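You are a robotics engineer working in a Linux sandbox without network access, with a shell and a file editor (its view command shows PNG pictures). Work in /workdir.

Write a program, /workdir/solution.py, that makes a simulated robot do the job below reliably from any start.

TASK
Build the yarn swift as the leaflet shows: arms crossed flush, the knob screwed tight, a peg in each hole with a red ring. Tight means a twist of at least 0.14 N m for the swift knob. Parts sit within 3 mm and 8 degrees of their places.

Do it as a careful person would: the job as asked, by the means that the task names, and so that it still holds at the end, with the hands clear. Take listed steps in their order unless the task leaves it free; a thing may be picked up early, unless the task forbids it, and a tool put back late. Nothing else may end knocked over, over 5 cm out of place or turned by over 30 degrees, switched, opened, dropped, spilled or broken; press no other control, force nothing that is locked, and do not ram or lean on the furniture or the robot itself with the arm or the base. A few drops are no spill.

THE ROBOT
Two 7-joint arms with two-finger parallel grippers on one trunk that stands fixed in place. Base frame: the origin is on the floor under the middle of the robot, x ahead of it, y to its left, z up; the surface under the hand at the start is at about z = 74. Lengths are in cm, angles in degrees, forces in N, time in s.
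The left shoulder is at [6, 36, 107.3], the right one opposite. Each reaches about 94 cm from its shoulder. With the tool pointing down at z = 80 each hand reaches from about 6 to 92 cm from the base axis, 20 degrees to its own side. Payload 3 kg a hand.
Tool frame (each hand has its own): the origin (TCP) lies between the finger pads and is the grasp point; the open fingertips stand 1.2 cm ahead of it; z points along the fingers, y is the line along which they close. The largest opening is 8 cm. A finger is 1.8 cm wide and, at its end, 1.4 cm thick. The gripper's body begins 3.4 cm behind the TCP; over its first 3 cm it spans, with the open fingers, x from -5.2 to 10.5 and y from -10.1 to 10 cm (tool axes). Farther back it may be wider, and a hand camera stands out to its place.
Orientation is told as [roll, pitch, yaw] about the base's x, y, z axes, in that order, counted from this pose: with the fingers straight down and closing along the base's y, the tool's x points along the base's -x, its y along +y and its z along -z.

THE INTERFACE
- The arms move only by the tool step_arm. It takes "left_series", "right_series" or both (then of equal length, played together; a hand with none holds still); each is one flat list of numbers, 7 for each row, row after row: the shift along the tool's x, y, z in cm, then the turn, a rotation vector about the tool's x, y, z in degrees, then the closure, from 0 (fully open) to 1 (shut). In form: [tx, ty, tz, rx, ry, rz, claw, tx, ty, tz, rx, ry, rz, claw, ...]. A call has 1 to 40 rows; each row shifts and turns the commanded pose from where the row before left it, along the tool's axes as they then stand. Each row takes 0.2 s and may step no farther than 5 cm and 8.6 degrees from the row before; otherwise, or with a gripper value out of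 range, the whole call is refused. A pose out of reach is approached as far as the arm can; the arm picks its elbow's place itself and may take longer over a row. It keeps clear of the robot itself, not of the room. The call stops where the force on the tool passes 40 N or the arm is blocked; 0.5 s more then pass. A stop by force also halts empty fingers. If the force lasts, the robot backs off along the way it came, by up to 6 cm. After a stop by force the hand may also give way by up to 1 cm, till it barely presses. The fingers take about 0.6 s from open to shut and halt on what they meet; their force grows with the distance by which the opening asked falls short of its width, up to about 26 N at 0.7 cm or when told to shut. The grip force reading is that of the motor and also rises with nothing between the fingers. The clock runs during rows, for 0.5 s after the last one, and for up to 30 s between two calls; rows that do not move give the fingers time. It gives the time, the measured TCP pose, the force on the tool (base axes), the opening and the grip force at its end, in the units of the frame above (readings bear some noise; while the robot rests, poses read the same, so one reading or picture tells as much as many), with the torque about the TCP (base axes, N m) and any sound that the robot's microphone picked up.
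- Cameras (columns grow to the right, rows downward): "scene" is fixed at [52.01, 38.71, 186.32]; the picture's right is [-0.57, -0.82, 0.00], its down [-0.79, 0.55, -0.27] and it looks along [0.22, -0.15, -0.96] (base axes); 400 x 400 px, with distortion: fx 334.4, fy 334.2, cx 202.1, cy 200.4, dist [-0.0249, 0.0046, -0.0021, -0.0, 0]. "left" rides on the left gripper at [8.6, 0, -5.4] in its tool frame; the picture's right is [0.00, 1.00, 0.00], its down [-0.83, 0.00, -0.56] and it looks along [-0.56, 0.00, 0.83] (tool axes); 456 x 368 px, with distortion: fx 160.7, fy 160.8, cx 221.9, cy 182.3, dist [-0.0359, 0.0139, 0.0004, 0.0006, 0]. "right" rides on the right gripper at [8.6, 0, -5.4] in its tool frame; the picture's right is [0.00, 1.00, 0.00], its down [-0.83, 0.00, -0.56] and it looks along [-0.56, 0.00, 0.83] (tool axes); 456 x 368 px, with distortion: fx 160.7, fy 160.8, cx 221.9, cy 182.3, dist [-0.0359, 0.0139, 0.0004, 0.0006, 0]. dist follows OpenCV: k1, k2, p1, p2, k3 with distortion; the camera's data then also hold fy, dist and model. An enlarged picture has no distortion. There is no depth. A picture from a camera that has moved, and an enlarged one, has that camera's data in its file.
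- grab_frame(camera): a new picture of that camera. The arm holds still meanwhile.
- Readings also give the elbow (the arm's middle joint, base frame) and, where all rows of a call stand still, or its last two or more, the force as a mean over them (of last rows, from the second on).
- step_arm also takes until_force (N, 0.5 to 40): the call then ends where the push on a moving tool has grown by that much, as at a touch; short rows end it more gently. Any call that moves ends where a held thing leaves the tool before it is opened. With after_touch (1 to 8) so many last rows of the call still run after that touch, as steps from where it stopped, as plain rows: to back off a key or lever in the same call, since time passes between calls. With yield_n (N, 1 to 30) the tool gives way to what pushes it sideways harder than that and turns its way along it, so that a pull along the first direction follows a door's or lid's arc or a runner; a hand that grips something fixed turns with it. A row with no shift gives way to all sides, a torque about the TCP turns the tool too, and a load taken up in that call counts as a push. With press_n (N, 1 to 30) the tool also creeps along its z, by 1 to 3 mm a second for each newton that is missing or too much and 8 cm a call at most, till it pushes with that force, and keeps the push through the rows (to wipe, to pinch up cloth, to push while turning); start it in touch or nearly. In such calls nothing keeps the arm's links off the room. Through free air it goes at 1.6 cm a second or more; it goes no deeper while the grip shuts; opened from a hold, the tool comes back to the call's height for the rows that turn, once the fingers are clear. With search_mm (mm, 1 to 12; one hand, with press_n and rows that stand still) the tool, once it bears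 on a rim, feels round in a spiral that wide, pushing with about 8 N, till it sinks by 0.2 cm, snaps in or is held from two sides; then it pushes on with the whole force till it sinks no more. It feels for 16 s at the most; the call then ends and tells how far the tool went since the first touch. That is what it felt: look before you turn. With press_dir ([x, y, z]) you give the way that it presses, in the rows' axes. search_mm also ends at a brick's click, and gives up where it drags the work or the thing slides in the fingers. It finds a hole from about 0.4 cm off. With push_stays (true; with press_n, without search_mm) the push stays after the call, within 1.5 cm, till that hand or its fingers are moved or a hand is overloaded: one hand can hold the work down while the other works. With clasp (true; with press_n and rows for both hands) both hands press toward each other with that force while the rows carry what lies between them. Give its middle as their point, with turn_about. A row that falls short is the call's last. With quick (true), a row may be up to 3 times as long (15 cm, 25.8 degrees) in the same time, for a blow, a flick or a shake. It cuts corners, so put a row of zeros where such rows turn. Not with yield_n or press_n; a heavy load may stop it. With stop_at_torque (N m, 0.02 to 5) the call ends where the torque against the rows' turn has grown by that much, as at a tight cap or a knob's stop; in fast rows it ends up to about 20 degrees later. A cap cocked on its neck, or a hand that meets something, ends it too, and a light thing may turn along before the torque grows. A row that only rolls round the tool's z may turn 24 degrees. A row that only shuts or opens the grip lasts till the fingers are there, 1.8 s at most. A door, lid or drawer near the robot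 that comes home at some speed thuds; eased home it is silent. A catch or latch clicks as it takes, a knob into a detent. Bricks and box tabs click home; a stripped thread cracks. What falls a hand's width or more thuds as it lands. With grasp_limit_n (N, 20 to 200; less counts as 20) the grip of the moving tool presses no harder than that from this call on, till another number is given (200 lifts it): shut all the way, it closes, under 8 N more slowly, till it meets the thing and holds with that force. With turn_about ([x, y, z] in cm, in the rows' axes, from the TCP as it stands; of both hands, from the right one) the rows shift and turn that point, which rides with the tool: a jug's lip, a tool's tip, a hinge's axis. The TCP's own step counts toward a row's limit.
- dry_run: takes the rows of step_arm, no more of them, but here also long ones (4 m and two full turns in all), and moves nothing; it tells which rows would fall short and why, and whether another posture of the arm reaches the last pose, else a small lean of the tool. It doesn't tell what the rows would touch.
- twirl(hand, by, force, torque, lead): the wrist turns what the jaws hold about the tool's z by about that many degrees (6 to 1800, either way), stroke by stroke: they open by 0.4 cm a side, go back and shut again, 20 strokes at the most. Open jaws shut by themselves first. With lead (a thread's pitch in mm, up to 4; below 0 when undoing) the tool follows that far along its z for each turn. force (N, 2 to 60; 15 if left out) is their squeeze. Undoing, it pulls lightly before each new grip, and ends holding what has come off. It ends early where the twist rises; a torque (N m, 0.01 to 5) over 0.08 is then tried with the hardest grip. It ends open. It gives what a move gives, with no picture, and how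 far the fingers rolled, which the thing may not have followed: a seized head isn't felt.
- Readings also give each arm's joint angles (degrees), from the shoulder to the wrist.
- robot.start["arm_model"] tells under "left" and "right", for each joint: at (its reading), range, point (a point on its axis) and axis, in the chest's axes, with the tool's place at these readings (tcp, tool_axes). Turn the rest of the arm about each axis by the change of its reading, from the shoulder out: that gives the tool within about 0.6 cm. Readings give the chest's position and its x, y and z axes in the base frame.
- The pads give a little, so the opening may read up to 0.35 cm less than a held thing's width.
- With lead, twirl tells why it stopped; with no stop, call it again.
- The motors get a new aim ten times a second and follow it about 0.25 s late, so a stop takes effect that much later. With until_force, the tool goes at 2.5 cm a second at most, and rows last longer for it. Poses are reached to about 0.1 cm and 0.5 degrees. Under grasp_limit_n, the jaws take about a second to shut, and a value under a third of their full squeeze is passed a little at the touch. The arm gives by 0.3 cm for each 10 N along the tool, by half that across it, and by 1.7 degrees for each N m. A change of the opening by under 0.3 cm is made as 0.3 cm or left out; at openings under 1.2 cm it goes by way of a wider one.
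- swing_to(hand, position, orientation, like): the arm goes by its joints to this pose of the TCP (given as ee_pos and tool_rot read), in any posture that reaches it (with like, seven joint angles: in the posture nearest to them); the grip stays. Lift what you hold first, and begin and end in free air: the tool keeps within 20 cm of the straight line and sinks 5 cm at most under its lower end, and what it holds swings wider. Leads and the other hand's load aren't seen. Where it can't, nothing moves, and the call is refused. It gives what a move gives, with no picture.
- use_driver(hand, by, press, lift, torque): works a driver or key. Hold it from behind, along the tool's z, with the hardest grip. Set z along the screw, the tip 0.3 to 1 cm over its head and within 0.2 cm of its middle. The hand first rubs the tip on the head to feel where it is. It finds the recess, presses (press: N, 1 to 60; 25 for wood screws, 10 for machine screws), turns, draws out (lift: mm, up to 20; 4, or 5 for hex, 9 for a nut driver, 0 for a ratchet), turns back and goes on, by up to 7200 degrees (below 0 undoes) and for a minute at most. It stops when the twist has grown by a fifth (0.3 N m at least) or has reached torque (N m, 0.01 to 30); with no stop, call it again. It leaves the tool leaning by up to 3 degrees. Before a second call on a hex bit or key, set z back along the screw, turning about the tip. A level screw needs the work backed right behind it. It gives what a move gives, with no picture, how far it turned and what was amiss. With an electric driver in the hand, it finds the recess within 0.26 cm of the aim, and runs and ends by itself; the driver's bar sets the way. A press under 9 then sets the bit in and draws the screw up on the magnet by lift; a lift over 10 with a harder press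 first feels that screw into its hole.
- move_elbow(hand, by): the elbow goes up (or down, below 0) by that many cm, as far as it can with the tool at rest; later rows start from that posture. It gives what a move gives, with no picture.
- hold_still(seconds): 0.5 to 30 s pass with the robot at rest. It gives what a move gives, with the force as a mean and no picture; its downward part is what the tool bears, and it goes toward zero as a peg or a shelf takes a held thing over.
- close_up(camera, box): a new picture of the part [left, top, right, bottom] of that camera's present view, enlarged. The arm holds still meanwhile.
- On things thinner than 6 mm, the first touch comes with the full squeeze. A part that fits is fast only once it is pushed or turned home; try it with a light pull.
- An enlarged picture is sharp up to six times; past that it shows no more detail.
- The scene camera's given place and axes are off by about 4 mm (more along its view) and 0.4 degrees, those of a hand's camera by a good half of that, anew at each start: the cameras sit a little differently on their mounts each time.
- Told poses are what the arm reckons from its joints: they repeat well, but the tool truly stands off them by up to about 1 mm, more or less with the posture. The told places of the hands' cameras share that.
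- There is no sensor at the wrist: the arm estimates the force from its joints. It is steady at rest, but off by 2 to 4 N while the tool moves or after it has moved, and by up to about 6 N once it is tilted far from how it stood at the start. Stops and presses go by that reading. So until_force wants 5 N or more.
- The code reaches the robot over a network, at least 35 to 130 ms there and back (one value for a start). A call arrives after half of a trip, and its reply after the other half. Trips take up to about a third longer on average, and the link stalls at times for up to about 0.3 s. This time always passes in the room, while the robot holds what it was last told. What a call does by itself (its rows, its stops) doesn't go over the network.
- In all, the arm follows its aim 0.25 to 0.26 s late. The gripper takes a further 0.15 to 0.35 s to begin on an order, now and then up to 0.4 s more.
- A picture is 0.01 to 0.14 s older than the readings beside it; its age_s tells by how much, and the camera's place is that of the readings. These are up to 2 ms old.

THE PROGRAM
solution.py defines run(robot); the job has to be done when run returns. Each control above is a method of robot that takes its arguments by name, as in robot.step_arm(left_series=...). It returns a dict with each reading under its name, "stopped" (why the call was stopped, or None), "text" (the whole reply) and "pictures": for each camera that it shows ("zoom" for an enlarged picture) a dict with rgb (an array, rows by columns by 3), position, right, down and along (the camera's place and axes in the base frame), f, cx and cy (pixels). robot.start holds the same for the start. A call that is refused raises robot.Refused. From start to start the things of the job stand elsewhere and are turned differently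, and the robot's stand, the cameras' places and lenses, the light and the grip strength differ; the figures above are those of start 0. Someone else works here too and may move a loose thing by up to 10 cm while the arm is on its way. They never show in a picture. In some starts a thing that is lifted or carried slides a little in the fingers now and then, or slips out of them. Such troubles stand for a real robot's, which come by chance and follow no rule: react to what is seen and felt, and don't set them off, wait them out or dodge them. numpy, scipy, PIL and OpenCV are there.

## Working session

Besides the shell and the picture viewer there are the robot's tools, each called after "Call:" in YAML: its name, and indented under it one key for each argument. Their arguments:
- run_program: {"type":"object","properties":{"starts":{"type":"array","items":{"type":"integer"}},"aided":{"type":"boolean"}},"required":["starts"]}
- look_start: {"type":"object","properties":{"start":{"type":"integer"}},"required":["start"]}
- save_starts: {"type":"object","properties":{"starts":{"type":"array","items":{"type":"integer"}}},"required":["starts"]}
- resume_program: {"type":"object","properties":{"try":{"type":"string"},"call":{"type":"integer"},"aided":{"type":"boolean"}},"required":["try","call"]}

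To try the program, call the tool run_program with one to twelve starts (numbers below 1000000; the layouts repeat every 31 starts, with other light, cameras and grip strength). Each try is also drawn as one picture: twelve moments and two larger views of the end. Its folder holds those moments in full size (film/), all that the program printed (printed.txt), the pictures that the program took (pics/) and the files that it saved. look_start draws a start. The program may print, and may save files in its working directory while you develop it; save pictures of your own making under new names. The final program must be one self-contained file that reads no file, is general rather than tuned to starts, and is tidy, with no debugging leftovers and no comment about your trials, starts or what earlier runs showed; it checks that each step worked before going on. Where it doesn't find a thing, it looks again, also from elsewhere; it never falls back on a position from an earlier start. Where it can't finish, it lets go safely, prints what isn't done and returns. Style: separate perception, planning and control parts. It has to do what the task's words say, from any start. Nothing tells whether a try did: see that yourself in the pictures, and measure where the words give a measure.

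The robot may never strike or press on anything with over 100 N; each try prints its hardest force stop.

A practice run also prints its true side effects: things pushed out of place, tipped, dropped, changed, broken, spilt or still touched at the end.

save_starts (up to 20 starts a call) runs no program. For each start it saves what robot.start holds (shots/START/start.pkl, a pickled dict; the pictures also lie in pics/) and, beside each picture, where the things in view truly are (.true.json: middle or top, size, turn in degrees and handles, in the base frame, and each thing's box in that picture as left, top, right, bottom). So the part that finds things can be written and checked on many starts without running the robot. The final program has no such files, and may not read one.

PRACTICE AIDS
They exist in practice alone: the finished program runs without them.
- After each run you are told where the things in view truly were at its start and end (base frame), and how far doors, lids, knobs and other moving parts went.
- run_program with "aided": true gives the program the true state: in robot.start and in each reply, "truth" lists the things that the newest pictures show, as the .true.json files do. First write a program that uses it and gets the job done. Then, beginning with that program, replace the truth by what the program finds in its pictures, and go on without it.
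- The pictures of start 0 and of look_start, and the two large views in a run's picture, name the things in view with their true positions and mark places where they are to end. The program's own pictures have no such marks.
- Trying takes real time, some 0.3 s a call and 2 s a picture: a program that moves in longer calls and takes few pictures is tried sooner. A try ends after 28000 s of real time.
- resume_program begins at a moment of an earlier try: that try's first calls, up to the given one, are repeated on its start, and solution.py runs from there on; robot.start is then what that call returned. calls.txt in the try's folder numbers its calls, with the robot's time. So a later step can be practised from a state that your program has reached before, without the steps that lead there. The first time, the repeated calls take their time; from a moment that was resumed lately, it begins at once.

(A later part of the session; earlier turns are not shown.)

```bash
cd /workdir && cat src/20_plan.py src/30_control.py
```

```text
# =============================================================================
# Planning: what is where, what the hands reach, and how they get there
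# =============================================================================

SHOULDERS = {"left": np.array([6.0, 36.0, 107.3]), "right": np.array([6.0, -36.0, 107.3])}
WRIST_MIDDLE = {"left": -45.0, "right": 45.0}
WRIST_SPAN = 148.0
SWEEP = float(np.hypot(ARM_LENGTH / 2, ARM_WIDTH / 2))
LOOK_HEIGHT = 6.0

# width: across the part where it is held; tips: height of the fingertips over its underside.
Hold = namedtuple("Hold", "width openings tips tilts offsets")
HOLDS = {
    "foot": Hold(0.8, (3.5,), 4.9, range(-30, 31, 5), (0,)),
    "ring": Hold(3.0, (5.0, 4.0), 0.18, range(-32, 33, 4), (0,)),
    "lower arm": Hold(3.4, (5.6, 4.4), 0.22, range(-28, 17, 4), (0, -2, 2)),
    "upper arm": Hold(3.4, (5.6, 4.4), 1.1, range(-28, 17, 4), (0, -2, 2)),
    "knob": Hold(3.4, (5.4, 4.4), 0.75, range(-32, 33, 4), (0,)),
    "peg": Hold(1.3, (3.4, 2.6), 7.0, range(-20, 21, 4), (0,)),
}

Grasp = namedtuple("Grasp", "hand pose grip opening cost")


def hold_of(name):
    return HOLDS["peg" if name.startswith("peg") else name]


def grip_on(name, tilt=0.0, offset=0.0):
    """Where the tool stands in the frame of a part that it holds."""
    lean = np.radians(abs(tilt))
    return tool_pose((offset, 0, hold_of(name).tips + 1.2 * np.cos(lean) + 0.7 * np.sin(lean)), 0, tilt)


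def hand_boxes(opening):
    """The hand as boxes in its own frame: body, fittings, camera, wrist and fingers."""
    half = opening / 2
    boxes = [box(2.2, 10.2, -10.5, -3.5), box(3.2, 3.2, -11.0, -8.0), [(-5.3, -1.6, -8.3), (-2.2, 1.6, -4.0)],
             [(7.7, -1.4, -8.2), (10.6, 1.4, -4.7)], [(2.2, -0.7, -10.0), (8.0, 0.7, -6.5)],
             box(4.6, 10.0, -16.0, -10.5), box(5.5, 5.5, -26.0, -16.0)]
    for near, far, wide, back, front in ((0.0, 1.45, 0.85, -0.9, 1.2), (0.6, 2.0, 1.05, -2.0, -0.9),
                                         (0.7, 2.7, 1.1, -3.5, -2.0)):
        boxes.append([(-wide, half + near, back), (wide, half + far, front)])
        boxes.append([(-wide, -half - far, back), (wide, -half - near, front)])
    return np.array(boxes)


def clearance(poses, boxes, spheres):
    """The least distance between the boxes, at any of the poses, and the spheres."""
    least = 10.0
    low, high = boxes[:, 0].min(0), boxes[:, 1].max(0)
    for pose in poses:
        local = (spheres[:, :3] - pose[:3, 3]) @ pose[:3, :3]
        near = ((local > low - 5) & (local < high + 5)).all(-1)
        if near.any():
            outside = np.maximum(np.maximum(boxes[:, 0] - local[near, None], local[near, None] - boxes[:, 1]), 0)
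            least = min(least, (np.linalg.norm(outside, axis=-1).min(-1) - spheres[near, 3]).min())
    return least


def lowest(pose, boxes):
    """The height over the table of the lowest corner of the boxes."""
    return pose[2, 3] + (boxes * pose[2, :3]).min(1).sum(-1).min() - TABLE


def spare_reach(hand, tool):
    """How much farther the arm could stretch when the tool stands at this pose."""
    offset, axis = tool[:3, 3] - SHOULDERS[hand], tool[:3, 2]
    outward = offset - (offset @ axis) * axis
    return 71.9 - np.linalg.norm(offset - 20.7 * axis - 8.8 * outward / np.linalg.norm(outward))


def bearing(hand, position):
    return azimuth(np.asarray(position)[:2] - SHOULDERS[hand][:2])


def wrist_turn(hand, tool):
    """The tool's yaw, counted from the middle of what the wrist allows there."""
    return wrapped(yaw_of(tool) - bearing(hand, tool[:3, 3]) - WRIST_MIDDLE[hand])


def wrist_yaw(hand, position, turned):
    return bearing(hand, position) + WRIST_MIDDLE[hand] + turned


def nearest_hand(position):
    return min(HANDS, key=lambda hand: gap(position, SHOULDERS[hand]))


def within_reach(hand, position, limit):
    """The position, drawn toward the shoulder till it is no farther away than the limit."""
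    excess = max(gap(position, SHOULDERS[hand]) - limit, 0.0)
    return np.asarray(position, float) - excess * heading(bearing(hand, position))


def glide_path(hand, start, goal, step, swing):
    """Poses along a straight line, eased at both ends, turning the way that the wrist allows."""
    yaws = [wrist_yaw(hand, p[:3, 3], wrist_turn(hand, p)) for p in (start, goal)]
    leans = [turn(z=-yaw) @ p[:3, :3] for yaw, p in zip(yaws, (start, goal))]
    bend = Rotation.from_matrix(leans[0].T @ leans[1]).as_rotvec()
    shift = goal[:3, 3] - start[:3, 3]
    need = max(np.linalg.norm(shift) / step, (abs(yaws[1] - yaws[0]) + np.degrees(np.linalg.norm(bend))) / swing)
    count = int(np.ceil(need + 2)) if need > 0.5 else 1
    speeds = np.minimum(np.minimum(np.arange(1, count + 1), np.arange(count, 0, -1)), 3)
    return [frame(start[:3, 3] + share * shift,
                  turn(z=yaws[0] + share * (yaws[1] - yaws[0])) @ leans[0]
                  @ Rotation.from_rotvec(share * bend).as_matrix())
            for share in np.cumsum(speeds) / speeds.sum()]


def orbit(tool, centre, angle):
    """The tool's pose after a turn about the vertical through `centre`."""
    return level(centre, angle) @ frame(-np.asarray(centre)) @ tool


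class World:
    """Where the things are, as last seen."""

    def __init__(self):
        self.poses = {}
        self.mounted = []
        self.holes = {}
        self.backdrop = np.zeros((0, 4))
        self.inset = np.zeros(GRID.shape[:2])

    def spheres(self, without=()):
        return np.vstack([self.backdrop] + [placed_balls(name, pose) for name, pose in self.poses.items()
                                            if name not in without])

    def screens(self, without=()):
        return [(pose, part_of(name).boxes) for name, pose in self.poses.items() if name not in without]

    def edge_distance(self, position):
        """How far inside the table's edge a position lies."""
        cell = np.round((np.asarray(position)[:2] - GRID[0, 0]) / CELL).astype(int)
        return self.inset[tuple(np.clip(cell, 0, np.array(self.inset.shape) - 1))]

    @property
    def axis(self):
        return self.poses["foot"][:3, 3]


class Planner:
    """Chooses sites, grasps and routes that keep clear of everything in the world."""

    def __init__(self, world):
        self.world = world

    # ---- single poses ----

    def strain(self, hand, tool, opening, spheres):
        """What it costs to go straight down to this pose; infinite if it can't be done."""
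        stages = [shifted(tool, rise * UP) for rise in (0, 1.5, 3, LOOK_HEIGHT)]
        spare = min(spare_reach(hand, stages[0]), spare_reach(hand, stages[-1]))
        boxes = hand_boxes(opening)
        if spare < 0.5 or abs(wrist_turn(hand, tool)) > WRIST_SPAN or lowest(tool, boxes[:7]) < 0.7:
            return np.inf
        room = clearance(stages, boxes, spheres)
        return np.inf if room < 0.25 else 3 * max(1.2 - room, 0) + 1.5 * max(2.0 - spare, 0)

    def grasps(self, name, pose, hands=HANDS, upright=False):
        """All ways to grip a part, before reach and room are looked at, the plainest first."""
        hold, options = hold_of(name), []
        for hand in hands:
            toward = bearing(hand, pose[:3, 3])
            if name in ARMS:
                yaws = [yaw_of(pose), yaw_of(pose) + 180]
            else:
                yaws = toward + np.arange(-180, 180, 7.5)
            for yaw, tilt, offset in itertools.product(yaws, (0,) if upright else hold.tilts, hold.offsets):
                cost = abs(wrapped(yaw - toward)) / 90 + abs(tilt) / 8 + abs(offset)
                options.append((cost + gap(pose[:3, 3], SHOULDERS[hand]) / 40, hand, yaw, tilt, offset))
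        return sorted(options)

    def pick(self, name, then=lambda hand, grip: 0.0, hands=HANDS, upright=False, pose=None, extra=None):
        """The best grasp on a part, counting what `then` says it costs to go on with it."""
        pose = self.world.poses[name] if pose is None else pose
        spheres = self.world.spheres([name]) if extra is None else np.vstack([self.world.spheres([name]), extra])
        best, onward = None, {}
        for cost, hand, yaw, tilt, offset in self.grasps(name, pose, hands, upright):
            key = (hand, tilt, offset)
            if best and cost + min(onward.values()) > best.cost:
                break
            if onward.get(key) == np.inf:
                continue
            turned, grip = level(pose[:3, 3], yaw), grip_on(name, tilt, offset)
            for narrower, opening in enumerate(hold_of(name).openings):
                total = cost + 0.7 * narrower + self.strain(hand, turned @ grip, opening, spheres)
                if total < np.inf:
                    if key not in onward:
                        onward[key] = then(hand, grip)
                    if total + onward[key] < (best.cost if best else np.inf):
                        best = Grasp(hand, turned, grip, opening, total + onward[key])
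        return best

    def place(self, name, hand, grip, position, yaws=None, liked=None):
        """The best pose for a held part at a position, as (cost, pose)."""
        toward = bearing(hand, position)
        yaws = toward + np.arange(-180, 180, 15) if yaws is None else yaws
        liked = toward if liked is None else liked
        on_swift = position[2] > TABLE + 3
        spheres = self.world.spheres((name, "foot") + ARMS if on_swift else (name,))
        best = (np.inf, None)
        for yaw in sorted(yaws, key=lambda y: abs(wrapped(y - liked))):
            cost, pose = abs(wrapped(yaw - liked)) / 90, level(position, yaw)
            if cost > best[0]:
                break
            cost += self.strain(hand, pose @ grip, hold_of(name).openings[-1], spheres)
            if cost < best[0]:
                best = (cost, pose)
        return best

    def seat(self, name, hand, grip):
        """The best pose for a held part in its seat on the spindle, as (cost, pose)."""
        position = self.world.axis + SEAT[name] * UP
        if name == "upper arm":
            return self.place(name, hand, grip, position, yaw_of(self.world.poses["lower arm"]) + np.array([90, 270]))
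        if name == "lower arm":
            upper = self.world.poses.get("upper arm", self.world.poses["foot"])[:3, 3] - position
            yaws = bearing(hand, position) + np.array([-135, -60, -45, -30, 30, 45, 60, 135])
            clear = [y for y in yaws if np.linalg.norm(upper[:2]) > 32 or abs(wrapped(y - azimuth(upper), 180)) > 50]
            return self.place(name, hand, grip, position, clear)
        if name == "knob":
            return self.place(name, hand, grip, position, liked=wrist_yaw(hand, position, 120))
        return self.place(name, hand, grip, position)

    def pick_for_seat(self, name, hands=HANDS, pose=None, extra=None):
        return self.pick(name, lambda hand, grip: self.seat(name, hand, grip)[0], hands, name == "knob", pose, extra)

    # ---- the building site, and spots to set things aside ----

    def site_cost(self, position):
        """How well a position suits the foot; infinite where the swift can't be built."""
        world = self.world
        lying = [name for name in world.poses if name not in world.mounted and name != "foot"]
        spheres = world.spheres(world.mounted + ["foot"])
        distances = np.hypot(*(spheres[:, :2] - position[:2]).T) - spheres[:, 3]
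        tall = (spheres[:, 2] + spheres[:, 3] > TABLE + 4) & (spheres[:, 2] - spheres[:, 3] < TABLE + 8)
        room = distances[tall].min(initial=50) - SWEEP
        if room < 0.7 or world.edge_distance(position) < 7.5:
            return np.inf
        cost = 0.6 * max(3 - room, 0) + 0.5 * max(9.5 - world.edge_distance(position), 0)
        for name in lying:
            spot = world.poses[name][:3, 3]
            hand, own = nearest_hand(spot), placed_balls(name, world.poses[name])
            reach = gap(position, SHOULDERS[hand])
            beside = (np.hypot(*(own[:, :2] - position[:2]).T) - own[:, 3]).min() - 8.0
            if name in ARMS:
                if reach > 77.5 or beside < 0.7 or gap(spot, position) < 12.5:
                    return np.inf
                cost += 0.15 * max(reach - 72, 0) + 0.3 * max(2.5 - beside, 0)
            elif name == "rack":
                if reach > 86 or beside < 1:
                    return np.inf
                cost += 0.15 * max(reach - 69, 0)
            elif name in SEAT:
                cost += 3.0 * (beside < 2) + 1.5 * (reach > 77.5 or name == "knob" and gap(spot, position) < 23)
        return cost

    def site(self):
        """The best position for the foot; it stays where it is if that is nearly as good."""
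        here = self.world.axis
        options = [(self.site_cost(here) - 2.5, here)]
        for x, y in itertools.product(np.arange(56, 86, 1.0), np.arange(-16, 44, 1.0)):
            position = np.array([x, y, TABLE])
            options.append((self.site_cost(position) + 0.02 * gap(position, here), position))
        cost, position = min(options, key=lambda option: option[0])
        return position if cost < np.inf else None

    def sweep_spheres(self, site):
        """The space that the cross may take when it stands at a site."""
        own = np.vstack([ball_ring(radius, 6.0, 1.2) for radius in np.arange(2.0, 17, 1.8)])
        return own + np.r_[site, 0]

    def spots(self, name, site):
        """Free positions on the table from which a small part can be mounted, the nearest first."""
        world, here = self.world, self.world.poses[name][:3, 3]
        spheres, sweep = world.spheres([name]), self.sweep_spheres(site)
        builders = [hand for hand in HANDS if gap(site, SHOULDERS[hand]) < 78]
        positions = [np.array([x, y, TABLE]) for x in np.arange(56, 84, 2.5) for y in np.arange(-45, 70, 2.5)]
        for position in sorted(positions, key=lambda p: gap(p, here)):
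            hands = [hand for hand in builders if gap(position, SHOULDERS[hand]) < 76]
            room = (np.hypot(*(spheres[:, :2] - position[:2]).T) - spheres[:, 3]).min()
            if hands and room > 6.5 and world.edge_distance(position) > 5 and gap(position, site) > 22:
                grasp = self.pick(name, hands=hands, upright=True, pose=level(position), extra=sweep)
                if grasp and grasp.cost < 4.5:
                    yield position

    # ---- routes ----

    def route(self, hand, start, goal, opening, load=None):
        """Poses to glide through: straight up, across as low as is clear, and straight down."""
        name, held = load or (None, None)
        spheres, boxes = self.world.spheres([name]), hand_boxes(opening)

        def clear(a, b, margin):
            path = [a] + glide_path(hand, a, b, 2.0, 6.0)
            if min(spare_reach(hand, p) for p in path) < 0.2 or clearance(path, boxes, spheres) < margin:
                return False
            loads = [p @ held for p in path] if name else []
            return not name or (clearance(loads, part_of(name).boxes, spheres) > margin
                                and min(lowest(p, part_of(name).boxes) for p in loads) > 0.8)

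        floor = max(start[2, 3], goal[2, 3])
        for margin, height in itertools.product((1.3, 0.5), floor + np.arange(0, 24, 2.0)):
            a, b = (shifted(p, (height - p[2, 3]) * UP) for p in (start, goal))
            inner = [frame(within_reach(hand, p[:3, 3], 62), p[:3, :3]) for p in (a, b)]
            for via in ([], inner[:1], inner[1:], inner):
                poses = [a] + via + [b]
                if all(clear(p, q, margin) for p, q in zip(poses, poses[1:])):
                    return poses + [goal]
        return None


# =============================================================================
# Control: one hand with its arm and its camera
# =============================================================================

class Setback(Exception):
    """Something didn't go as planned; the job looks again and goes on from there."""


def camera_pose(picture):
    axes = np.stack([picture["right"], picture["down"], picture["along"]], -1)
    return frame(picture["position"], Rotation.from_matrix(axes).as_matrix())


class Hand:
    """Moves one arm, works its fingers and takes pictures with its camera."""

    def __init__(self, robot, name):
        self.robot, self.name = robot, name
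        self.reading = robot.start
        self.closure = 0.0
        self.load, self.held = None, None
        self.told_mount = inverse(self.pose) @ camera_pose(robot.start["pictures"][name])
        self.mount = self.told_mount
        self.calibrated = False

    def read(self, key):
        return self.reading[f"{self.name}_{key}"]

    @property
    def pose(self):
        return frame(self.read("ee_pos"), turn(*self.read("tool_rot")) @ TOOL_DOWN)

    @property
    def width(self):
        return self.read("width")

    # ---- moving ----

    def send(self, steps, **options):
        """Plays rows of six numbers with the present closure, and tells why they stopped."""
        series = [float(value) for step in steps for value in (*step, self.closure)]
        self.reading = self.robot.step_arm(**{f"{self.name}_series": series}, **options)
        if self.load and self.width < hold_of(self.load).width - 0.6:
            lost, self.load = self.load, None
            raise Setback(f"the {lost} slipped out of the fingers")
        return self.reading["stopped"]

    def follow(self, poses, **options):
        steps = []
        for before, after in zip([self.pose] + poses, poses):
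            change = inverse(before) @ after
            steps.append(np.r_[change[:3, 3], Rotation.from_matrix(change[:3, :3]).as_rotvec(degrees=True)])
        for first in range(0, len(steps), 40):
            stopped = self.send(steps[first:first + 40], **options)
            if stopped:
                return stopped
        return None

    def glide(self, goal):
        """Goes straight to a pose through free air."""
        step, swing = (3.0, 6.5) if self.load else (4.6, 8.2)
        stopped = self.follow(glide_path(self.name, self.pose, goal, step, swing))
        if stopped or np.linalg.norm(self.pose[:3, 3] - goal[:3, 3]) > 1.5:
            raise Setback(f"the {self.name} hand didn't get to its place ({stopped})")

    def is_at(self, goal, distance, angle):
        error = inverse(self.pose) @ goal
        return (np.linalg.norm(error[:3, 3]) < distance
                and np.degrees(Rotation.from_matrix(error[:3, :3]).magnitude()) < angle)

    def settle(self, goal, tip=(0, 0, 0)):
        """Goes to a pose and takes out what error is left, judged at the point `tip` of the tool."""
        self.glide(goal)
        for _ in range(4):
            if np.linalg.norm(carry(self.pose, tip) - carry(goal, tip)) < 0.04 and self.is_at(goal, 0.2, 0.5):
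                break
            self.glide(goal)

    def probe(self, goal, force=7.0, step=0.4):
        """Goes slowly toward a pose; True if it met something on the way."""
        return bool(self.follow(glide_path(self.name, self.pose, goal, step, 3.0), until_force=force))

    def rise(self, height):
        self.glide(shifted(self.pose, height * UP))

    def rest(self):
        self.reading = self.robot.hold_still(seconds=0.5)

    def open(self, opening):
        self.load, self.closure = None, 1 - opening / 8
        self.send([np.zeros(6)])

    def close(self):
        self.closure = 1.0
        self.send([np.zeros(6)])

    # ---- looking ----

    def view(self, picture, screens):
        tool = camera_pose(picture) @ inverse(self.told_mount)
        return View(picture, tool @ self.mount, tool, [(tool, hand_screens(self.width))] + screens)

    def look(self, screens=()):
        self.rest()
        return self.view(self.robot.grab_frame(camera=self.name)["pictures"][self.name], list(screens))

    def look_closer(self, wide, points):
        """An enlarged picture of the part of the wide view that holds these points."""
        pixels = np.clip(wide.project(points), 0, wide.size)
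        low, high = pixels.min(0), pixels.max(0)
        half = wide.size * np.clip(((high - low + 10) / wide.size).max(), 1 / 6, 1) / 2
        middle = np.clip((low + high) / 2, half, wide.size - half)
        reply = self.robot.close_up(camera=self.name, box=[float(v) for v in (*(middle - half), *(middle + half))])
        return self.view(reply["pictures"]["zoom"], wide.screens[1:])
```

```bash
cd /workdir && cat dev.py t6.py t7.py xlib.py e12.py; ls; ls runs
```

```text
import glob,pickle,os,sys
def load_src(upto=None):
    g={}
    for f in sorted(glob.glob('/workdir/src/[0-9]*.py')):
        if upto and os.path.basename(f)>upto: break
        exec(compile(open(f).read(),f,'exec'),g)
    return g
globals().update({k:v for k,v in load_src().items() if not k.startswith('__')})
np.set_printoptions(precision=3,suppress=True,linewidth=170)
def told_camera(p):
    R=np.stack([p['right'],p['down'],p['along']],1); u,_,v=np.linalg.svd(R); return frame(p['position'],u@v)
_R=np.array([[0,1,0],[-0.8268,0,-0.5624],[-0.5624,0,0.8268]]).T; _u,_,_v=np.linalg.svd(_R)
NOM={'left':frame((8.56,0,-5.357),_u@_v),'right':frame((8.575,0,-5.448),_u@_v)}
def loadview(f,hand,corr=np.zeros(6),screens=True,held=None):
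    p=pickle.load(open(f if f.endswith('.pkl') else f+'.pkl','rb'))
    tool=told_camera(p)@inverse(NOM[hand]); w=p['state'][hand+'_width']
    sc=[]
    if screens and 'hand_screens' in globals(): sc=[(tool,hand_screens(w))]
    v=View(p,tool@NOM[hand]@nudge(np.array(corr,float)),tool,sc); v.name=f; v.state=p['state']; v.hand=hand
    return v
def draw(view,edges=None,shape=None,pose=None,scale=2,txt=''):
    im=cv2.resize(view.rgb[:,:,::-1].astype(np.uint8),None,fx=scale,fy=scale,interpolation=cv2.INTER_CUBIC)
    def dot(q,c): cv2.circle(im,(int(round((q[0]+0.5)*scale-0.5)),int(round((q[1]+0.5)*scale-0.5))),1,c,-1)
    if shape is not None:
        P,_=shape.outline(carry(inverse(pose),view.eye))
        for q in view.project(carry(pose,P)): dot(q,(255,255,0))
    if edges is not None:
        hit=((np.abs(edges.offsets)<1.5)&(edges.weights>0.4)).any(-1)
        for q,h in zip(edges.pixels,hit): dot(q,(0,255,0) if h else (255,0,255))
    cv2.putText(im,txt or getattr(view,'name','')[-34:],(3,14),0,0.5,(0,255,255),1)
    return im
def sheet(ims,cols,out,w=None):
    if w: ims=[cv2.resize(i,(w,int(i.shape[0]*w/i.shape[1])),interpolation=cv2.INTER_AREA) for i in ims]
    h=max(i.shape[0] for i in ims); W=max(i.shape[1] for i in ims)
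    ims=[cv2.copyMakeBorder(i,0,h-i.shape[0],0,W-i.shape[1],0) for i in ims]
    while len(ims)%cols: ims.append(np.zeros_like(ims[0]))
    cv2.imwrite(out,np.vstack([np.hstack(ims[r:r+cols]) for r in range(0,len(ims),cols)]))
from dev import *
import re
def sets():
    out={}
    for d in glob.glob('runs/01[234]_start*'): out[int(d.split('start')[1])%31]=d
    return [out[k] for k in sorted(out)]
def survey_views(d): return [loadview(d+'/s%d'%i,'left' if i<2 else 'right') for i in range(4)]
def truth(d):
    T={}
    for t in pickle.load(open(d+'/truth.pkl','rb')):
        n={'swift foot':'foot','bearing ring':'ring','lower swift arm':'lower arm','upper swift arm':'upper arm','swift knob':'knob','skein peg':'peg'}.get(t['name'],t['name'])
        T.setdefault(n,[]).append(t)
    return T
if __name__=='__main__':
  rows={}
  for d in sets():
    T=truth(d)
    for v in survey_views(d):
        L=np.log(cv2.GaussianBlur(v.rgb,(0,0),0.7)+6); ch=np.dstack([L[...,0]-L[...,1],L[...,2]-L[...,1],L[...,1]])
        G=np.stack(np.meshgrid(np.arange(60,88),v.eye[1]+np.arange(-25,25),[74.]),-1).reshape(-1,3)
        tb=np.median(v.sample(ch,v.project(G)),0); rows.setdefault('table',[]).append(tb)
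        def add(n,P):
            P=np.array(P,float)[None]
            if v.sees(P)[0] and abs(P[0,1]-v.eye[1])<25: rows.setdefault(n,[]).append(v.sample(ch,v.project(P))[0]-tb)
        c=T['foot'][0]['centre']; add('foot',[c[0]-5,c[1],76])
        c=T['ring'][0]['centre']; add('ring',[c[0],c[1]+.95,75])
        c=T['knob'][0]['centre']; add('knob',[c[0],c[1],76.2])
        for n in ARMS:
            t=T[n][0]; c=np.array(t['centre'])+UP
            add(n,c+4.5*heading(t['yaw']))
            for r,k in zip(HOLE_RADII,'brg'):
                for s in (-1,1):
                    P=c+s*r*heading(t['yaw'])+.85*heading(t['yaw']+90)
                    if P[0]<72: add('mark '+k,P)
        for t in T['peg']: c=t['centre']; add('peg',[c[0],c[1],81])
        for t in T.get('leaflet',[]): c=t['centre']; add('leaf',[c[0]-8.5,c[1]+3,76])
  for n,r in rows.items(): r=np.array(r); print(n,len(r),*[np.percentile(r[:,i],[0,5,50,95,100]).round(2) for i in range(3)])
from t6 import *
import time
ims=[]
for k,d in enumerate(sets()):
    if len(sys.argv)>1 and str(k) not in sys.argv[1:]: continue
    t0=time.time(); T=truth(d); S=Survey(survey_views(d)); out=[]
    def err(n,p):
        if p is None: out.append(n+' MISSING'); return
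        t=min(T[n],key=lambda t:gap(t['centre'],p[:3,3])); e=gap(t['centre'],p[:3,3])
        out.append('%s %.1f%s%s'%(n[:5],e,'/%.0f'%wrapped(yaw_of(p)-t['yaw'],180) if 'arm' in n else '','!!!' if e>1 else '')); S.explain(placed_balls(n,p))
    B=S.find_backdrop()
    err('foot',S.find_foot())
    A=S.find_arms(ARMS)
    for n in ARMS: err(n,A.get(n))
    R=S.find_rack(); P=[R@frame((x,0,.5)) for x in RACK_HOLES]; P=[p for p in P if S.peg_stands(p)]
    for p in P: err('peg',p)
    if len(P)<4: out.append('PEGS!!!')
    S.explain(placed_balls('rack',R))
    Q=S.find_small_parts(('ring','knob'))
    for n in ('ring','knob'): err(n,Q.get(n))
    xs=GRID[S.top>0]
    lf=T.get('leaflet',[{}])[0]
    b0=B[B[:,2]==74]
    print(k,' '.join(out),'| top',xs.min(0),xs.max(0),'| leaf %.0f'%b0[:,0].min(initial=200),'%.1fs'%(time.time()-t0))
    im=np.nan_to_num(S.plan([v.rgb for v in S.views],0.))[1:3]; im=np.where(GRID[...,1:]>12,im[0],im[1]).astype(np.uint8)[:,:,::-1].copy()
    im[S.top==0]//=2
    for b in b0: cv2.circle(im,(int((b[1]+70)*2),int((b[0]-40)*2)),1,(0,0,255),-1)
    cv2.putText(im,str(k),(3,14),0,.5,(0,255,255),1); ims.append(im)
sheet(ims,5,'/tmp/m1.png')
import numpy as np, cv2, pickle, time
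from scipy.spatial.transform import Rotation as Ro
np.set_printoptions(precision=2,suppress=True,linewidth=150)
R0=np.diag([-1.,1,-1])
def ori(yaw=0,tilt=0,roll=0):
    return Ro.from_euler('xyz',[roll,-tilt,yaw],degrees=True).as_matrix()@R0
class X:
    def __init__(s,robot):
        s.r=robot; s.last=robot.start; s.claw={'left':0,'right':0}; s.n=0; s.truth=robot.start.get('truth'); s.log=[]
    def pose(s,h):
        return np.array(s.last[h+'_ee_pos'],float), Ro.from_euler('xyz',s.last[h+'_tool_rot'],degrees=True).as_matrix()@R0
    def rows(s,h,p,R,step=4.5,turn=8,claw=None):
        p0,Ra=s.pose(h); p=np.array(p,float)
        if R is None: R=Ra
        rv=Ro.from_matrix(Ra.T@R).as_rotvec()
        n=int(max(1,np.ceil(np.linalg.norm(p-p0)/step),np.ceil(np.degrees(np.linalg.norm(rv))/turn)))
        out=[];Rc=Ra
        for i in range(n):
            out+=list(Rc.T@(p-p0)/n)+list(np.degrees(rv)/n)+[s.claw[h] if claw is None else claw]
            Rc=Rc@Ro.from_rotvec(rv/n).as_matrix()
        return [float(v) for v in out]
    def step(s,h,rows,**k):
        r=s.r.step_arm(**{h+'_series':rows},**k); s.last=r
        if r.get('truth'): s.truth=r['truth']
        return r
    def move(s,h,p,R=None,step=4.5,turn=8,**k):
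        t=time.time()
        r=s.step(h,s.rows(h,p,R,step,turn),**k)
        q,Rq=s.pose(h)
        print(h,'move',np.array(p),'->',q,r[h+'_tool_rot'],'F',r[h+'_contact_force'],'w',r[h+'_width'],r['stopped'],'t',r['time_s'],list(r['pictures']) if 'pictures' in r else None,'%.1f'%(time.time()-t))
        return r
    def grip(s,h,w,**k):
        s.claw[h]=1-w/8
        r=s.step(h,[0,0,0,0,0,0,s.claw[h]],**k); print(h,'grip',w,r[h+'_width'],r[h+'_gripper_force'],r[h+'_contact_force'],r['stopped']); return r
    def keep(s,name,p):
        cv2.imwrite(name+'.png',p['rgb'][:,:,::-1]); pickle.dump(dict(p,state={k:v for k,v in s.last.items() if k not in('pictures','arm_model')}),open(name+'.pkl','wb'))
    def frame(s,cam,name):
        t=time.time();r=s.r.grab_frame(camera=cam); p=r['pictures'][cam]; s.keep(name,p); 
        if r.get('truth'): s.truth=r['truth']
        return p
    def proj(s,p,P):
        d=np.array(P,float)-p['position']; z=d@p['along']; x=d@p['right']/z;y=d@p['down']/z
        k=p.get('dist',[0]*5); r2=x*x+y*y; g=1+k[0]*r2+k[1]*r2*r2
        return p['cx']+p['f']*x*g,p['cy']+p['f']*y*g,z
    def zoom(s,cam,pic,P,rad,name):
        u,v,z=s.proj(pic,P); r=max(pic['f']*rad/z,pic['rgb'].shape[1]/12)
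        H,W=pic['rgb'].shape[:2]
        u=np.clip(u,r,W-r);v=np.clip(v,r*H/W,H-r*H/W)
        q=s.r.close_up(camera=cam,box=[float(u-r),float(v-r*H/W),float(u+r),float(v+r*H/W)]); s.keep(name,q['pictures']['zoom']); return q['pictures']['zoom']
    def thing(s,n,T=None): return [t for t in (T or s.r.start['truth']) if n in t['name']]
def run(robot):
    x=X(robot); n=[0]
    def go(h,p,R,**k):
        r=x.rows(h,p,R,**k)
        x.step(h,r+[0,0,0,0,0,0,x.claw[h]]*1); x.last=robot.hold_still(seconds=0.5)
    go('right',[62,-12,100],ori(0))
    go('left',[62,14,100],ori(-90,0)); go('left',[62,12,99],ori(-90,45))
    x.grip('right',5)
    for yaw in (0,90,-85):
        go('right',[62,-12,100],ori(0));go('right',[62,-12,100],ori(yaw))
        p=x.frame('left','h%d'%yaw); x.zoom('left',p,[62,-12,109],15,'z%d'%yaw)
bundle.py
cal3.pkl
dev.py
e1.py
e10.py
e11.py
e12.py
e2.py
e3.py
e4.py
e5.py
e6.py
e7.py
e8.py
e9.py
mont.py
pics
runs
shots
solution.py
src
start0
t1.py
t2.py
t3.py
t4.py
t5.py
t6.py
t7.py
t8.py
t9.py
t_dump.py
t_edge.py
t_mont.py
t_mount.py
t_reach.py
xlib.py
003_start3
004_start3
005_start3
006_start3
007_start3
008_start3
009_start3
010_start3
011_start3
012_start100
012_start101
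012_start102
012_start103
012_start104
012_start93
012_start94
012_start95
012_start96
012_start97
012_start98
012_start99
013_start105
013_start106
013_start107
013_start108
013_start109
013_start110
013_start111
013_start112
013_start113
013_start114
014_start115
014_start116
014_start117
014_start118
014_start119
014_start120
014_start121
014_start122
014_start123
015_start3
015_start34
016_start3
017_start3
```

View /workdir/start0/pics/000_scene.png

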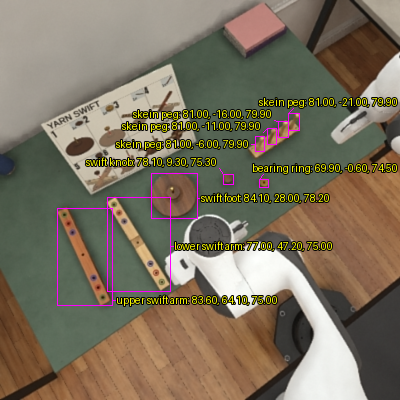

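```bash
cd /workdir && cat e6.py e7.py e8.py | head -230; cat runs/010_start3/printed.txt | tail -40
```

```text
def run(robot):
    x=X(robot); x.claw['left']=1-5/8; x.claw['right']=1
    def tr():
        x.frame('scene','s'); print('   ',[(t['name'][:8],t['centre'],t['yaw']) for t in x.truth if t['name'] in('swift foot','swift knob','lower swift arm')])
    def show(r): print(r['right_ee_pos'],r['right_tool_rot'],r['right_contact_force'],r['right_wrist_torque'],r['right_width'],[l for l in r['text'].split('\n') if not l.startswith(('left','chest','right'))])
    def avg(n=8):
        t=time.time()
        v=np.array([(lambda r:r['right_wrist_torque']+r['right_contact_force'])(robot.hold_still(seconds=0.5)) for i in range(n)]); print('   avg',np.round(v.mean(0),3).tolist(),'sd',v.std(0),'%.1f'%(time.time()-t))
    h='right'
    x.grip(h,5)
    x.move(h,[66.2,10.2,83.2],ori(0),turn=8)
    x.move(h,[66.2,10.2,83.2],ori(100),turn=8)
    x.grip(h,0)
    r=x.step(h,[0,0,0.008,0,0,20,1]*6); show(r); avg(16); tr()
    for i in range(12):
        r=x.step(h,[0,0,0.002,0,0,5,1]*2); show(r); avg(); tr()
def run(robot):
    x=X(robot); x.claw['left']=1-5/8; x.claw['right']=1
    def tr():
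        x.frame('scene','s'); T={t['name']:t for t in x.truth}; print('   foot',T['swift foot']['yaw'],'knob',T['swift knob']['yaw'],T['swift knob']['centre'],'rel',(T['swift knob']['yaw']-T['swift foot']['yaw'])%360,'arm',T['lower swift arm']['yaw'])
    def show(r,tag=''): x.last=r; print(tag,r['right_ee_pos'],r['right_tool_rot'],r['right_contact_force'],r['right_wrist_torque'],r['right_width'],[l for l in r['text'].split('\n') if not l.startswith(('left','chest','right'))])
    h='right'
    for F in (0,4,8,12,16,22,30):
        print('F',F)
        x.grip(h,5)
        x.move(h,[66.2,10.1,83.2],ori(20),turn=8)
        show(x.step(h,x.rows(h,[66.2,10.1,83.2],ori(20))),'open')
        x.grip(h,0); show(robot.hold_still(seconds=0.5),'shut')
        k=dict(press_n=F,push_stays=True) if F else {}
        if F: show(x.step(h,[0,0,0,0,0,0,1]*5,**k),'press')
        show(x.step(h,[0,0,0,0,0,4,1]*10,**k),'turned')
        show(robot.hold_still(seconds=0.5),'still'); tr()
        x.claw[h]=1-5/8
        show(x.step(h,[0,0,0,0,0,0,x.claw[h]]),'let go')
        show(robot.hold_still(seconds=0.5),'still'); tr()
def run(robot):
    x=X(robot); x.claw['left']=1-5/8; x.claw['right']=1-5/8
    def tr():
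        x.frame('scene','s'); print('   ',[(t['name'][:8],t['centre'],t['yaw'],t['tilt']) for t in x.truth if 'leaf' not in t['name']])
    def show(r,tag=''): x.last=r; print(tag,r['right_ee_pos'],r['right_tool_rot'],r['right_contact_force'],r['right_wrist_torque'],r['right_width'],[l for l in r['text'].split('\n') if not l.startswith(('left','chest','right'))])
    h='right'
    x.move(h,[66.2,10.1,95],ori(0)); x.move(h,[66.2,10.1,95],ori(0))
    x.move(h,[66,-21,95],ori(0)); tr()
    T={t['name']:t for t in x.truth}
    x.move(h,[68,-21,90],ori(0))
    p=x.frame(h,'a0'); x.zoom(h,p,[81,-21,80],8,'a1')
    x.grip(h,3.2)
    for k,(py,arm,sg) in enumerate([(-26,'lower',1),(-21,'upper',1)]):
        x.move(h,[81,py,90],ori(0)); x.move(h,[81,py,88],ori(0))
        p=x.frame(h,'b%d'%k); x.zoom(h,p,[81,py,84.4],3,'c%d'%k)
        x.move(h,[81,py,82.6],ori(0),step=1)
        x.grip(h,0)
        for i in range(3): x.move(h,[81,py,83.2+i*0.8],ori(0),step=1)
        x.move(h,[81,py,95],ori(0))
        p=x.frame(h,'d%d'%k); x.zoom(h,p,[81,py,91],6,'e%d'%k);x.zoom(h,p,[81,py,87.5],2,'f%d'%k)
        tr(); T={t['name']:t for t in x.truth}
        a=T[arm+' swift arm']; d=np.array([np.cos(np.radians(a['yaw'])),np.sin(np.radians(a['yaw']))])
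        if d[1]>0: d=-d
        H=np.array(a['centre'][:2])+12.5*d
        x.move(h,[H[0],H[1],95],ori(0));x.move(h,[H[0],H[1],90.5],ori(0),step=2)
        p=x.frame(h,'g%d'%k); x.zoom(h,p,[H[0],H[1],81.5],2,'h%d'%k)
        x.move(h,[H[0],H[1],87],ori(0),step=0.3,until_force=6); tr()
        p=x.frame(h,'i%d'%k); x.zoom(h,p,[H[0],H[1],81.5],2,'j%d'%k)
        x.grip(h,3.2); x.move(h,[H[0],H[1],96],ori(0)); tr()
   foot -88.0 knob -50.0 [66.2, 10.2, 82.5] rel 38.0 arm -155.0
F 16
right grip 5 5.04 0.1 [-0.5, -1.5, 4.1] None
right move [66.2 10.1 83.2] -> [66.22 10.16 83.07] [0.3, 0.3, 20.1] F [-0.5, 0.1, -0.9] w 5.04 None t 472.9 [] 1.8
open [66.23, 10.07, 83.17] [0.1, -0.2, 19.9] [0.5, -0.1, -1.0] [0.13, 0.17, 0.15] 5.04 ['time_s: 473.7']
right grip 0 3.29 35.8 [-0.5, 0.8, -1.1] None
shut [66.21, 10.04, 83.19] [0.0, -0.1, 20.0] [-0.6, 0.5, -1.1] [0.17, -0.04, 0.1] 3.29 ['time_s: 476.4']
press [66.28, 10.09, 83.05] [0.0, -0.4, 20.2] [-6.1, -3.5, 15.3] [0.09, 0.02, 0.27] 3.29 ['time_s: 478.0']
turned [66.5, 10.01, 82.86] [0.0, -0.3, -19.6] [4.1, -2.0, 15.2] [0.02, 0.15, 0.45] 3.31 ['time_s: 480.6']
still [66.5, 10.01, 82.86] [0.1, -0.4, -19.8] [3.8, -2.3, 15.3] [0.07, 0.15, 0.4] 3.3 ['time_s: 481.7']
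   foot -95.0 knob -57.0 [65.9, 10.2, 82.5] rel 38.0 arm -159.0
let go [66.27, 10.06, 82.25] [-0.2, 0.0, -19.9] [-0.3, 0.1, 1.7] [-0.01, 0.06, 0.14] 4.99 ['time_s: 482.8', 'stops so far: 1, the hardest at 40 N', 'stopped in row 1 (right hand): the force on the tool passed its limit at 40 N (the readings are from after the stop); the commanded pose is now the measured one']
still [66.27, 10.06, 82.26] [-0.2, 0.0, -19.9] [-0.3, 0.0, 0.8] [-0.01, 0.06, 0.13] 4.99 ['time_s: 483.9', 'stops so far: 1, the hardest at 40 N']
   foot -95.0 knob -57.0 [65.9, 10.2, 82.5] rel 38.0 arm -159.0
F 22
right grip 5 4.99 0.1 [-0.3, -0.1, 0.8] None
right move [66.2 10.1 83.2] -> [66.24 10.11 83.23] [-0.1, 0.0, 20.0] F [0.4, -0.7, -0.5] w 4.99 None t 486.4 [] 1.4
open [66.14, 10.08, 83.09] [-0.2, 0.1, 19.8] [0.0, -1.0, -0.2] [0.24, 0.1, 0.07] 4.99 ['time_s: 487.2', 'stops so far: 1, the hardest at 40 N']
right grip 0 3.25 35.9 [0.5, 0.5, -0.2] None
shut [66.13, 10.12, 83.13] [0.3, -0.1, 19.8] [0.4, 0.5, -0.4] [0.1, 0.27, 0.11] 3.25 ['time_s: 489.9', 'stops so far: 1, the hardest at 40 N']
press [66.22, 10.16, 82.85] [0.3, -0.5, 19.8] [-4.0, -1.7, 17.4] [-0.1, 0.08, 0.09] 3.27 ['time_s: 491.5', 'stops so far: 1, the hardest at 40 N']
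turned [66.53, 10.19, 82.82] [0.6, -0.1, -18.9] [3.2, -2.0, 22.2] [0.12, 0.22, 0.58] 3.33 ['time_s: 494.1', 'stops so far: 1, the hardest at 40 N']
still [66.52, 10.19, 82.82] [0.7, 0.0, -19.1] [3.5, -2.2, 21.9] [0.16, 0.24, 0.47] 3.33 ['time_s: 495.2', 'stops so far: 1, the hardest at 40 N']
   foot -104.0 knob -66.0 [65.9, 10.4, 82.5] rel 38.0 arm -166.0
let go [66.37, 10.18, 82.24] [0.3, 0.3, -19.3] [-1.4, -0.7, 3.1] [0.03, -0.04, 0.09] 5.03 ['time_s: 496.4', 'stops so far: 2, the hardest at 55 N', 'stopped in row 1 (right hand): the force on the tool passed its limit at 55 N (the readings are from after the stop); the commanded pose is now the measured one']
still [66.39, 10.18, 82.24] [0.3, 0.2, -19.3] [-0.1, -0.4, 3.4] [-0.01, -0.04, 0.03] 4.72 ['time_s: 497.5', 'stops so far: 2, the hardest at 55 N']
   foot -104.0 knob -66.0 [65.9, 10.4, 82.5] rel 38.0 arm -166.0
F 30
right grip 5 5.03 0.0 [0.1, -0.2, 3.0] None
right move [66.2 10.1 83.2] -> [66.19 10.11 83.12] [0.3, 0.2, 20.2] F [-0.3, -1.2, -0.5] w 5.03 None t 500.4 [] 1.3
open [66.14, 10.04, 83.26] [-0.2, -0.2, 19.6] [0.1, -1.2, -0.9] [0.18, 0.04, 0.17] 5.03 ['time_s: 501.2', 'stops so far: 2, the hardest at 55 N']
right grip 0 3.3 35.7 [-0.7, -2.5, -0.6] None
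shut [66.09, 10.08, 83.25] [-0.3, -0.1, 19.6] [-0.5, -2.8, -0.6] [0.26, -0.04, 0.01] 3.3 ['time_s: 504.0', 'stops so far: 2, the hardest at 55 N']
press [66.14, 10.11, 83.24] [-0.5, -0.6, 19.4] [-11.2, -10.1, 29.6] [0.03, -0.04, -0.13] 3.3 ['time_s: 505.5', 'stops so far: 2, the hardest at 55 N']
turned [66.5, 10.16, 82.22] [0.3, -0.6, -19.6] [4.3, -3.4, 22.3] [0.08, 0.23, 0.61] 3.34 ['time_s: 508.1', 'stops so far: 2, the hardest at 55 N']
still [66.5, 10.17, 82.22] [0.3, -0.5, -19.7] [0.3, -4.5, 28.7] [0.04, 0.3, 0.52] 3.34 ['time_s: 509.2', 'stops so far: 2, the hardest at 55 N']
   foot -109.0 knob -71.0 [65.9, 10.3, 82.5] rel 38.0 arm -171.0
let go [66.52, 10.3, 82.22] [0.3, -0.6, -20.1] [2.3, -0.7, 27.1] [0.18, 0.17, 0.17] 4.79 ['time_s: 510.5', 'stops so far: 2, the hardest at 55 N']
still [66.51, 10.3, 82.22] [0.3, -0.6, -20.2] [2.1, -0.8, 27.1] [0.19, 0.17, 0.14] 4.79 ['time_s: 511.6', 'stops so far: 2, the hardest at 55 N']
   foot -109.0 knob -71.0 [66.0, 10.3, 82.5] rel 38.0 arm -171.0
```

```bash
cd /workdir && cat e9.py e10.py e11.py; ls runs/010_start3 runs/011_start3 | head -60; cat runs/012_start100/truth.pkl | python3 -c "
import pickle,sys
for t in pickle.load(sys.stdin.buffer): print(t)"
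```

```text
def both(x,pl,pr,R):
    a=x.rows('left',pl,R); b=x.rows('right',pr,R)
    n=max(len(a),len(b))
    a+=[0,0,0,0,0,0,0]*((n-len(a))//7); b+=[0,0,0,0,0,0,0]*((n-len(b))//7)
    x.last=x.r.step_arm(left_series=a,right_series=b)
def run(robot):
    x=X(robot); R=ori(0,8); T={}
    def note():
        for t in x.truth: T[(t['name'],tuple(t['centre']))]=t
    note()
    both(x,[62,54,103],[62,-2,103],R)
    x.frame('left','s0'); note(); x.frame('right','s2'); note()
    both(x,[62,26,103],[62,-28,103],R)
    x.frame('left','s1'); note(); x.frame('right','s3'); note()
    both(x,[45,48,105],[45,-48,105],ori(0))
    x.frame('scene','s4'); note()
    pickle.dump(list(T.values()),open('truth.pkl','wb'))
def run(robot):
    x=X(robot); n=[0]
    F=np.array([76.6,20.9]); RING=np.array([72.4,-4.3]); KN=np.array([71.0,-15.8])
    def go(h,p,R):
        r=x.rows(h,p,R)
        while len(r)>39*7: 
            x.step(h,r[:39*7]); r=x.rows(h,p,R)
        x.step(h,r+[0,0,0,0,0,0,x.claw[h]]*1); x.last=robot.hold_still(seconds=0.5)
    def shots(h,tag,targets):
        p=x.frame(h,'%s_%s%d_full'%(h,tag,n[0]))
        for i,(P,rad) in enumerate(targets): x.zoom(h,p,P,rad,'%s_%s%d_z%d'%(h,tag,n[0],i))
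        n[0]+=1
    h='left'
    go('right',[55,-35,103],ori(0))
    for yaw,z,back in [(0,90,0),(0,100,0),(-80,100,0),(-80,90,0),(-150,90,0),(70,90,0),(0,90,-5)]:
        R=ori(yaw); p=np.r_[F,z]-R[:,0]*back*-1*-1
        go(h,np.r_[F,z]+R[:,0]*back if back else np.r_[F,z],R); shots(h,'foot',[(np.r_[F,76],10),(np.r_[F,80],3)])
    for c,yaw,tag in [((77.1,38.7),-4,'lower'),((81.3,59.3),39,'upper')]:
        d=np.array([np.cos(np.radians(yaw)),np.sin(np.radians(yaw))]); c=np.array(c)
        go(h,np.r_[c-3*d,92],ori(yaw)); go(h,np.r_[c-3*d,84],ori(yaw)); shots(h,tag,[(np.r_[c,75.5],3),(np.r_[c-12*d,76],7),(np.r_[c+12*d,76],7)])
        go(h,np.r_[c,92],ori(yaw)); go(h,np.r_[c,92],ori(yaw-90)); shots(h,tag,[(np.r_[c,75.5],3),(np.r_[c-12*d,76],7),(np.r_[c+12*d,76],7)])
    go(h,[55,45,103],ori(0))
    h='right'
    for P,tag,z,rad in [(RING,'ring',74.7,2.5),(KN,'knob',75.3,2.5)]:
        for yaw,zz in [(0,80),(0,90),(-60,90),(70,90)]:
            go(h,np.r_[P,90],ori(yaw)); go(h,np.r_[P,zz],ori(yaw)); shots(h,tag,[(np.r_[P,z],rad)])
    go(h,[66,-15.8,90],ori(0)); go(h,[66,-15.8,78],ori(0)); shots(h,'knob',[(np.r_[KN,75.3],2.5)])
    go(h,[66,-15.8,90],ori(0))
    for yaw,p in [(0,[81,-21,88]),(0,[76,-21,90]),(60,[81,-26,88]),(0,[70,-26,88])]:
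        go(h,p,ori(yaw)); y=p[1]; shots(h,'peg',[([81,y,84.4],2),([81,y,77],2),([81,y,80],7)])
    go(h,[70,-20,95],ori(0))
    for yaw,z in [(60,92),(60,100),(120,92),(0,92)]:
        P=F+np.array([-6,-7]); go(h,np.r_[P,z],ori(yaw)); shots(h,'foot',[(np.r_[F,76],10),(np.r_[F,80],3)])
def run(robot):
    x=X(robot); n=[0]
    def go(h,p,R,**k):
        r=x.rows(h,p,R,**k)
        while len(r)>39*7: 
            x.step(h,r[:39*7]); r=x.rows(h,p,R,**k)
        x.step(h,r+[0,0,0,0,0,0,x.claw[h]]*1); x.last=robot.hold_still(seconds=0.5)
    def shots(h,tag,targets):
        p=x.frame(h,'%s_%s%d_full'%(h,tag,n[0]))
        for i,(P,rad) in enumerate(targets): x.zoom(h,p,P,rad,'%s_%s%d_z%d'%(h,tag,n[0],i))
        n[0]+=1
    def held(tag):
        p,R=x.pose('right'); shots('right',tag,[(p+R[:,2]*7.3,2),(p+R[:,2]*1,7),(p-R[:,2]*2,2)])
    x.grip('right',3.2)
    go('left',[60,30,100],ori(-90,20))
    for k,(y,tilt) in enumerate([(-21,0),(-16,12)]):
        R=ori(0,tilt)
        go('right',[81,y,92],R); go('right',[81,y,88],R); shots('right','rack',[([81,y,84.4],2),([81,y,80],7)])
        go('right',[81,y,82.6],R,step=1); x.grip('right',0)
        go('right',[81,y,85],R,step=0.5); go('right',[81,y,96],R); held('held')
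        go('right',[64,-2,96],R); go('right',[64,-2,88],R); held('held')
        if k==0:
            go('left',[64,14,92],ori(-90,22)); go('left',[64,12,82],ori(-90,22))
            shots('left','side',[([64,-2,81],2.5),([64,-2,85],7)])
            go('left',[64,12,86],ori(-90,28))
            shots('left','side',[([64,-2,81],2.5),([64,-2,89],2.5),([64,-2,85],7)])
            go('left',[60,30,100],ori(-90,20))
        # set the peg into a red hole of the lower arm lying on the table
        H=np.array([77.106,38.658])-12*np.array([np.cos(np.radians(-4.67)),np.sin(np.radians(-4.67))])
        go('right',[64,-2,96],R); go('right',[81,y,96],R); go('right',[81,y,85],R); go('right',[81,y,85],R)
        x.move('right',[81,y,82.2],R,step=0.3,until_force=6); x.grip('right',3.2); go('right',[81,y,96],R)
    for t in (0,10,20,30):
        for yaw in (0,180):
          for d in (78,80,82,84,86,88,90):
            q=np.array([6,-36,0])+d*np.array([np.cos(.3),np.sin(.3),0]); q[2]=75.5
            R=ori(17+yaw,t if yaw==0 else -t)
            p0,Ra=x.pose('right'); rv=np.degrees(Ro.from_matrix(Ra.T@R).as_rotvec())
            rows=list(Ra.T@(q-p0))+[0,0,0,0]
            if yaw: rows=[0,0,0,0,0,-100,0]; Rb=Ra@Ro.from_rotvec([0,0,-100],degrees=True).as_matrix(); rows+=list(Rb.T@(q-p0))+list(np.degrees(Ro.from_matrix(Rb.T@R).as_rotvec()))+[0]
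            else: rows=list(Ra.T@(q-p0))+list(rv)+[0]
            r=robot.dry_run(right_series=[float(v) for v in rows]); print(t,yaw,d,{k:v for k,v in r.items() if k not in('pictures','truth')})
runs/010_start3:
calls.txt
film
film.png
pics
printed.txt
s.pkl
s.png
solution.py

runs/011_start3:
a0.pkl
a0.png
a1.pkl
a1.png
b0.pkl
b0.png
b1.pkl
b1.png
c0.pkl
c0.png
c1.pkl
c1.png
calls.txt
d0.pkl
d0.png
d1.pkl
d1.png
e0.pkl
e0.png
e1.pkl
e1.png
f0.pkl
f0.png
f1.pkl
f1.png
film
film.png
g0.pkl
g0.png
g1.pkl
g1.png
h0.pkl
h0.png
h1.pkl
h1.png
i0.pkl
i0.png
i1.pkl
i1.png
j0.pkl
j0.png
j1.pkl
j1.png
pics
printed.txt
s.pkl
s.png
solution.py
{'name': 'swift foot', 'centre': [69.3, 10.5, 78.2], 'size': [16.0, 16.0, 8.4], 'yaw': -97.0, 'tilt': 0, 'foot_top_z': [74.0, 82.4]}
{'name': 'bearing ring', 'centre': [71.3, -4.3, 74.5], 'size': [3.0, 3.0, 1.0], 'yaw': 28.0, 'tilt': 0, 'foot_top_z': [74.0, 75.0]}
{'name': 'lower swift arm', 'centre': [72.8, 27.5, 75.0], 'size': [35.0, 3.4, 2.0], 'yaw': 167.0, 'tilt': 0, 'foot_top_z': [74.0, 76.0]}
{'name': 'upper swift arm', 'centre': [81.5, 45.6, 75.0], 'size': [35.0, 3.4, 2.0], 'yaw': -31.0, 'tilt': 0, 'foot_top_z': [74.0, 76.0]}
{'name': 'skein peg', 'centre': [76.0, -21.0, 79.9], 'size': [1.7, 1.7, 10.8], 'yaw': -90.0, 'tilt': 0, 'foot_top_z': [74.5, 85.3]}
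{'name': 'skein peg', 'centre': [76.0, -26.0, 79.9], 'size': [1.7, 1.7, 10.8], 'yaw': -90.0, 'tilt': 0, 'foot_top_z': [74.5, 85.3]}
{'name': 'skein peg', 'centre': [76.0, -31.0, 79.9], 'size': [1.7, 1.7, 10.8], 'yaw': -90.0, 'tilt': 0, 'foot_top_z': [74.5, 85.3]}
{'name': 'skein peg', 'centre': [76.0, -36.0, 79.9], 'size': [1.7, 1.7, 10.8], 'yaw': -90.0, 'tilt': 0, 'foot_top_z': [74.5, 85.3]}
{'name': 'swift knob', 'centre': [73.2, -11.6, 75.3], 'size': [3.4, 3.4, 2.6], 'yaw': 34.0, 'tilt': 0, 'foot_top_z': [74.0, 76.6]}
```

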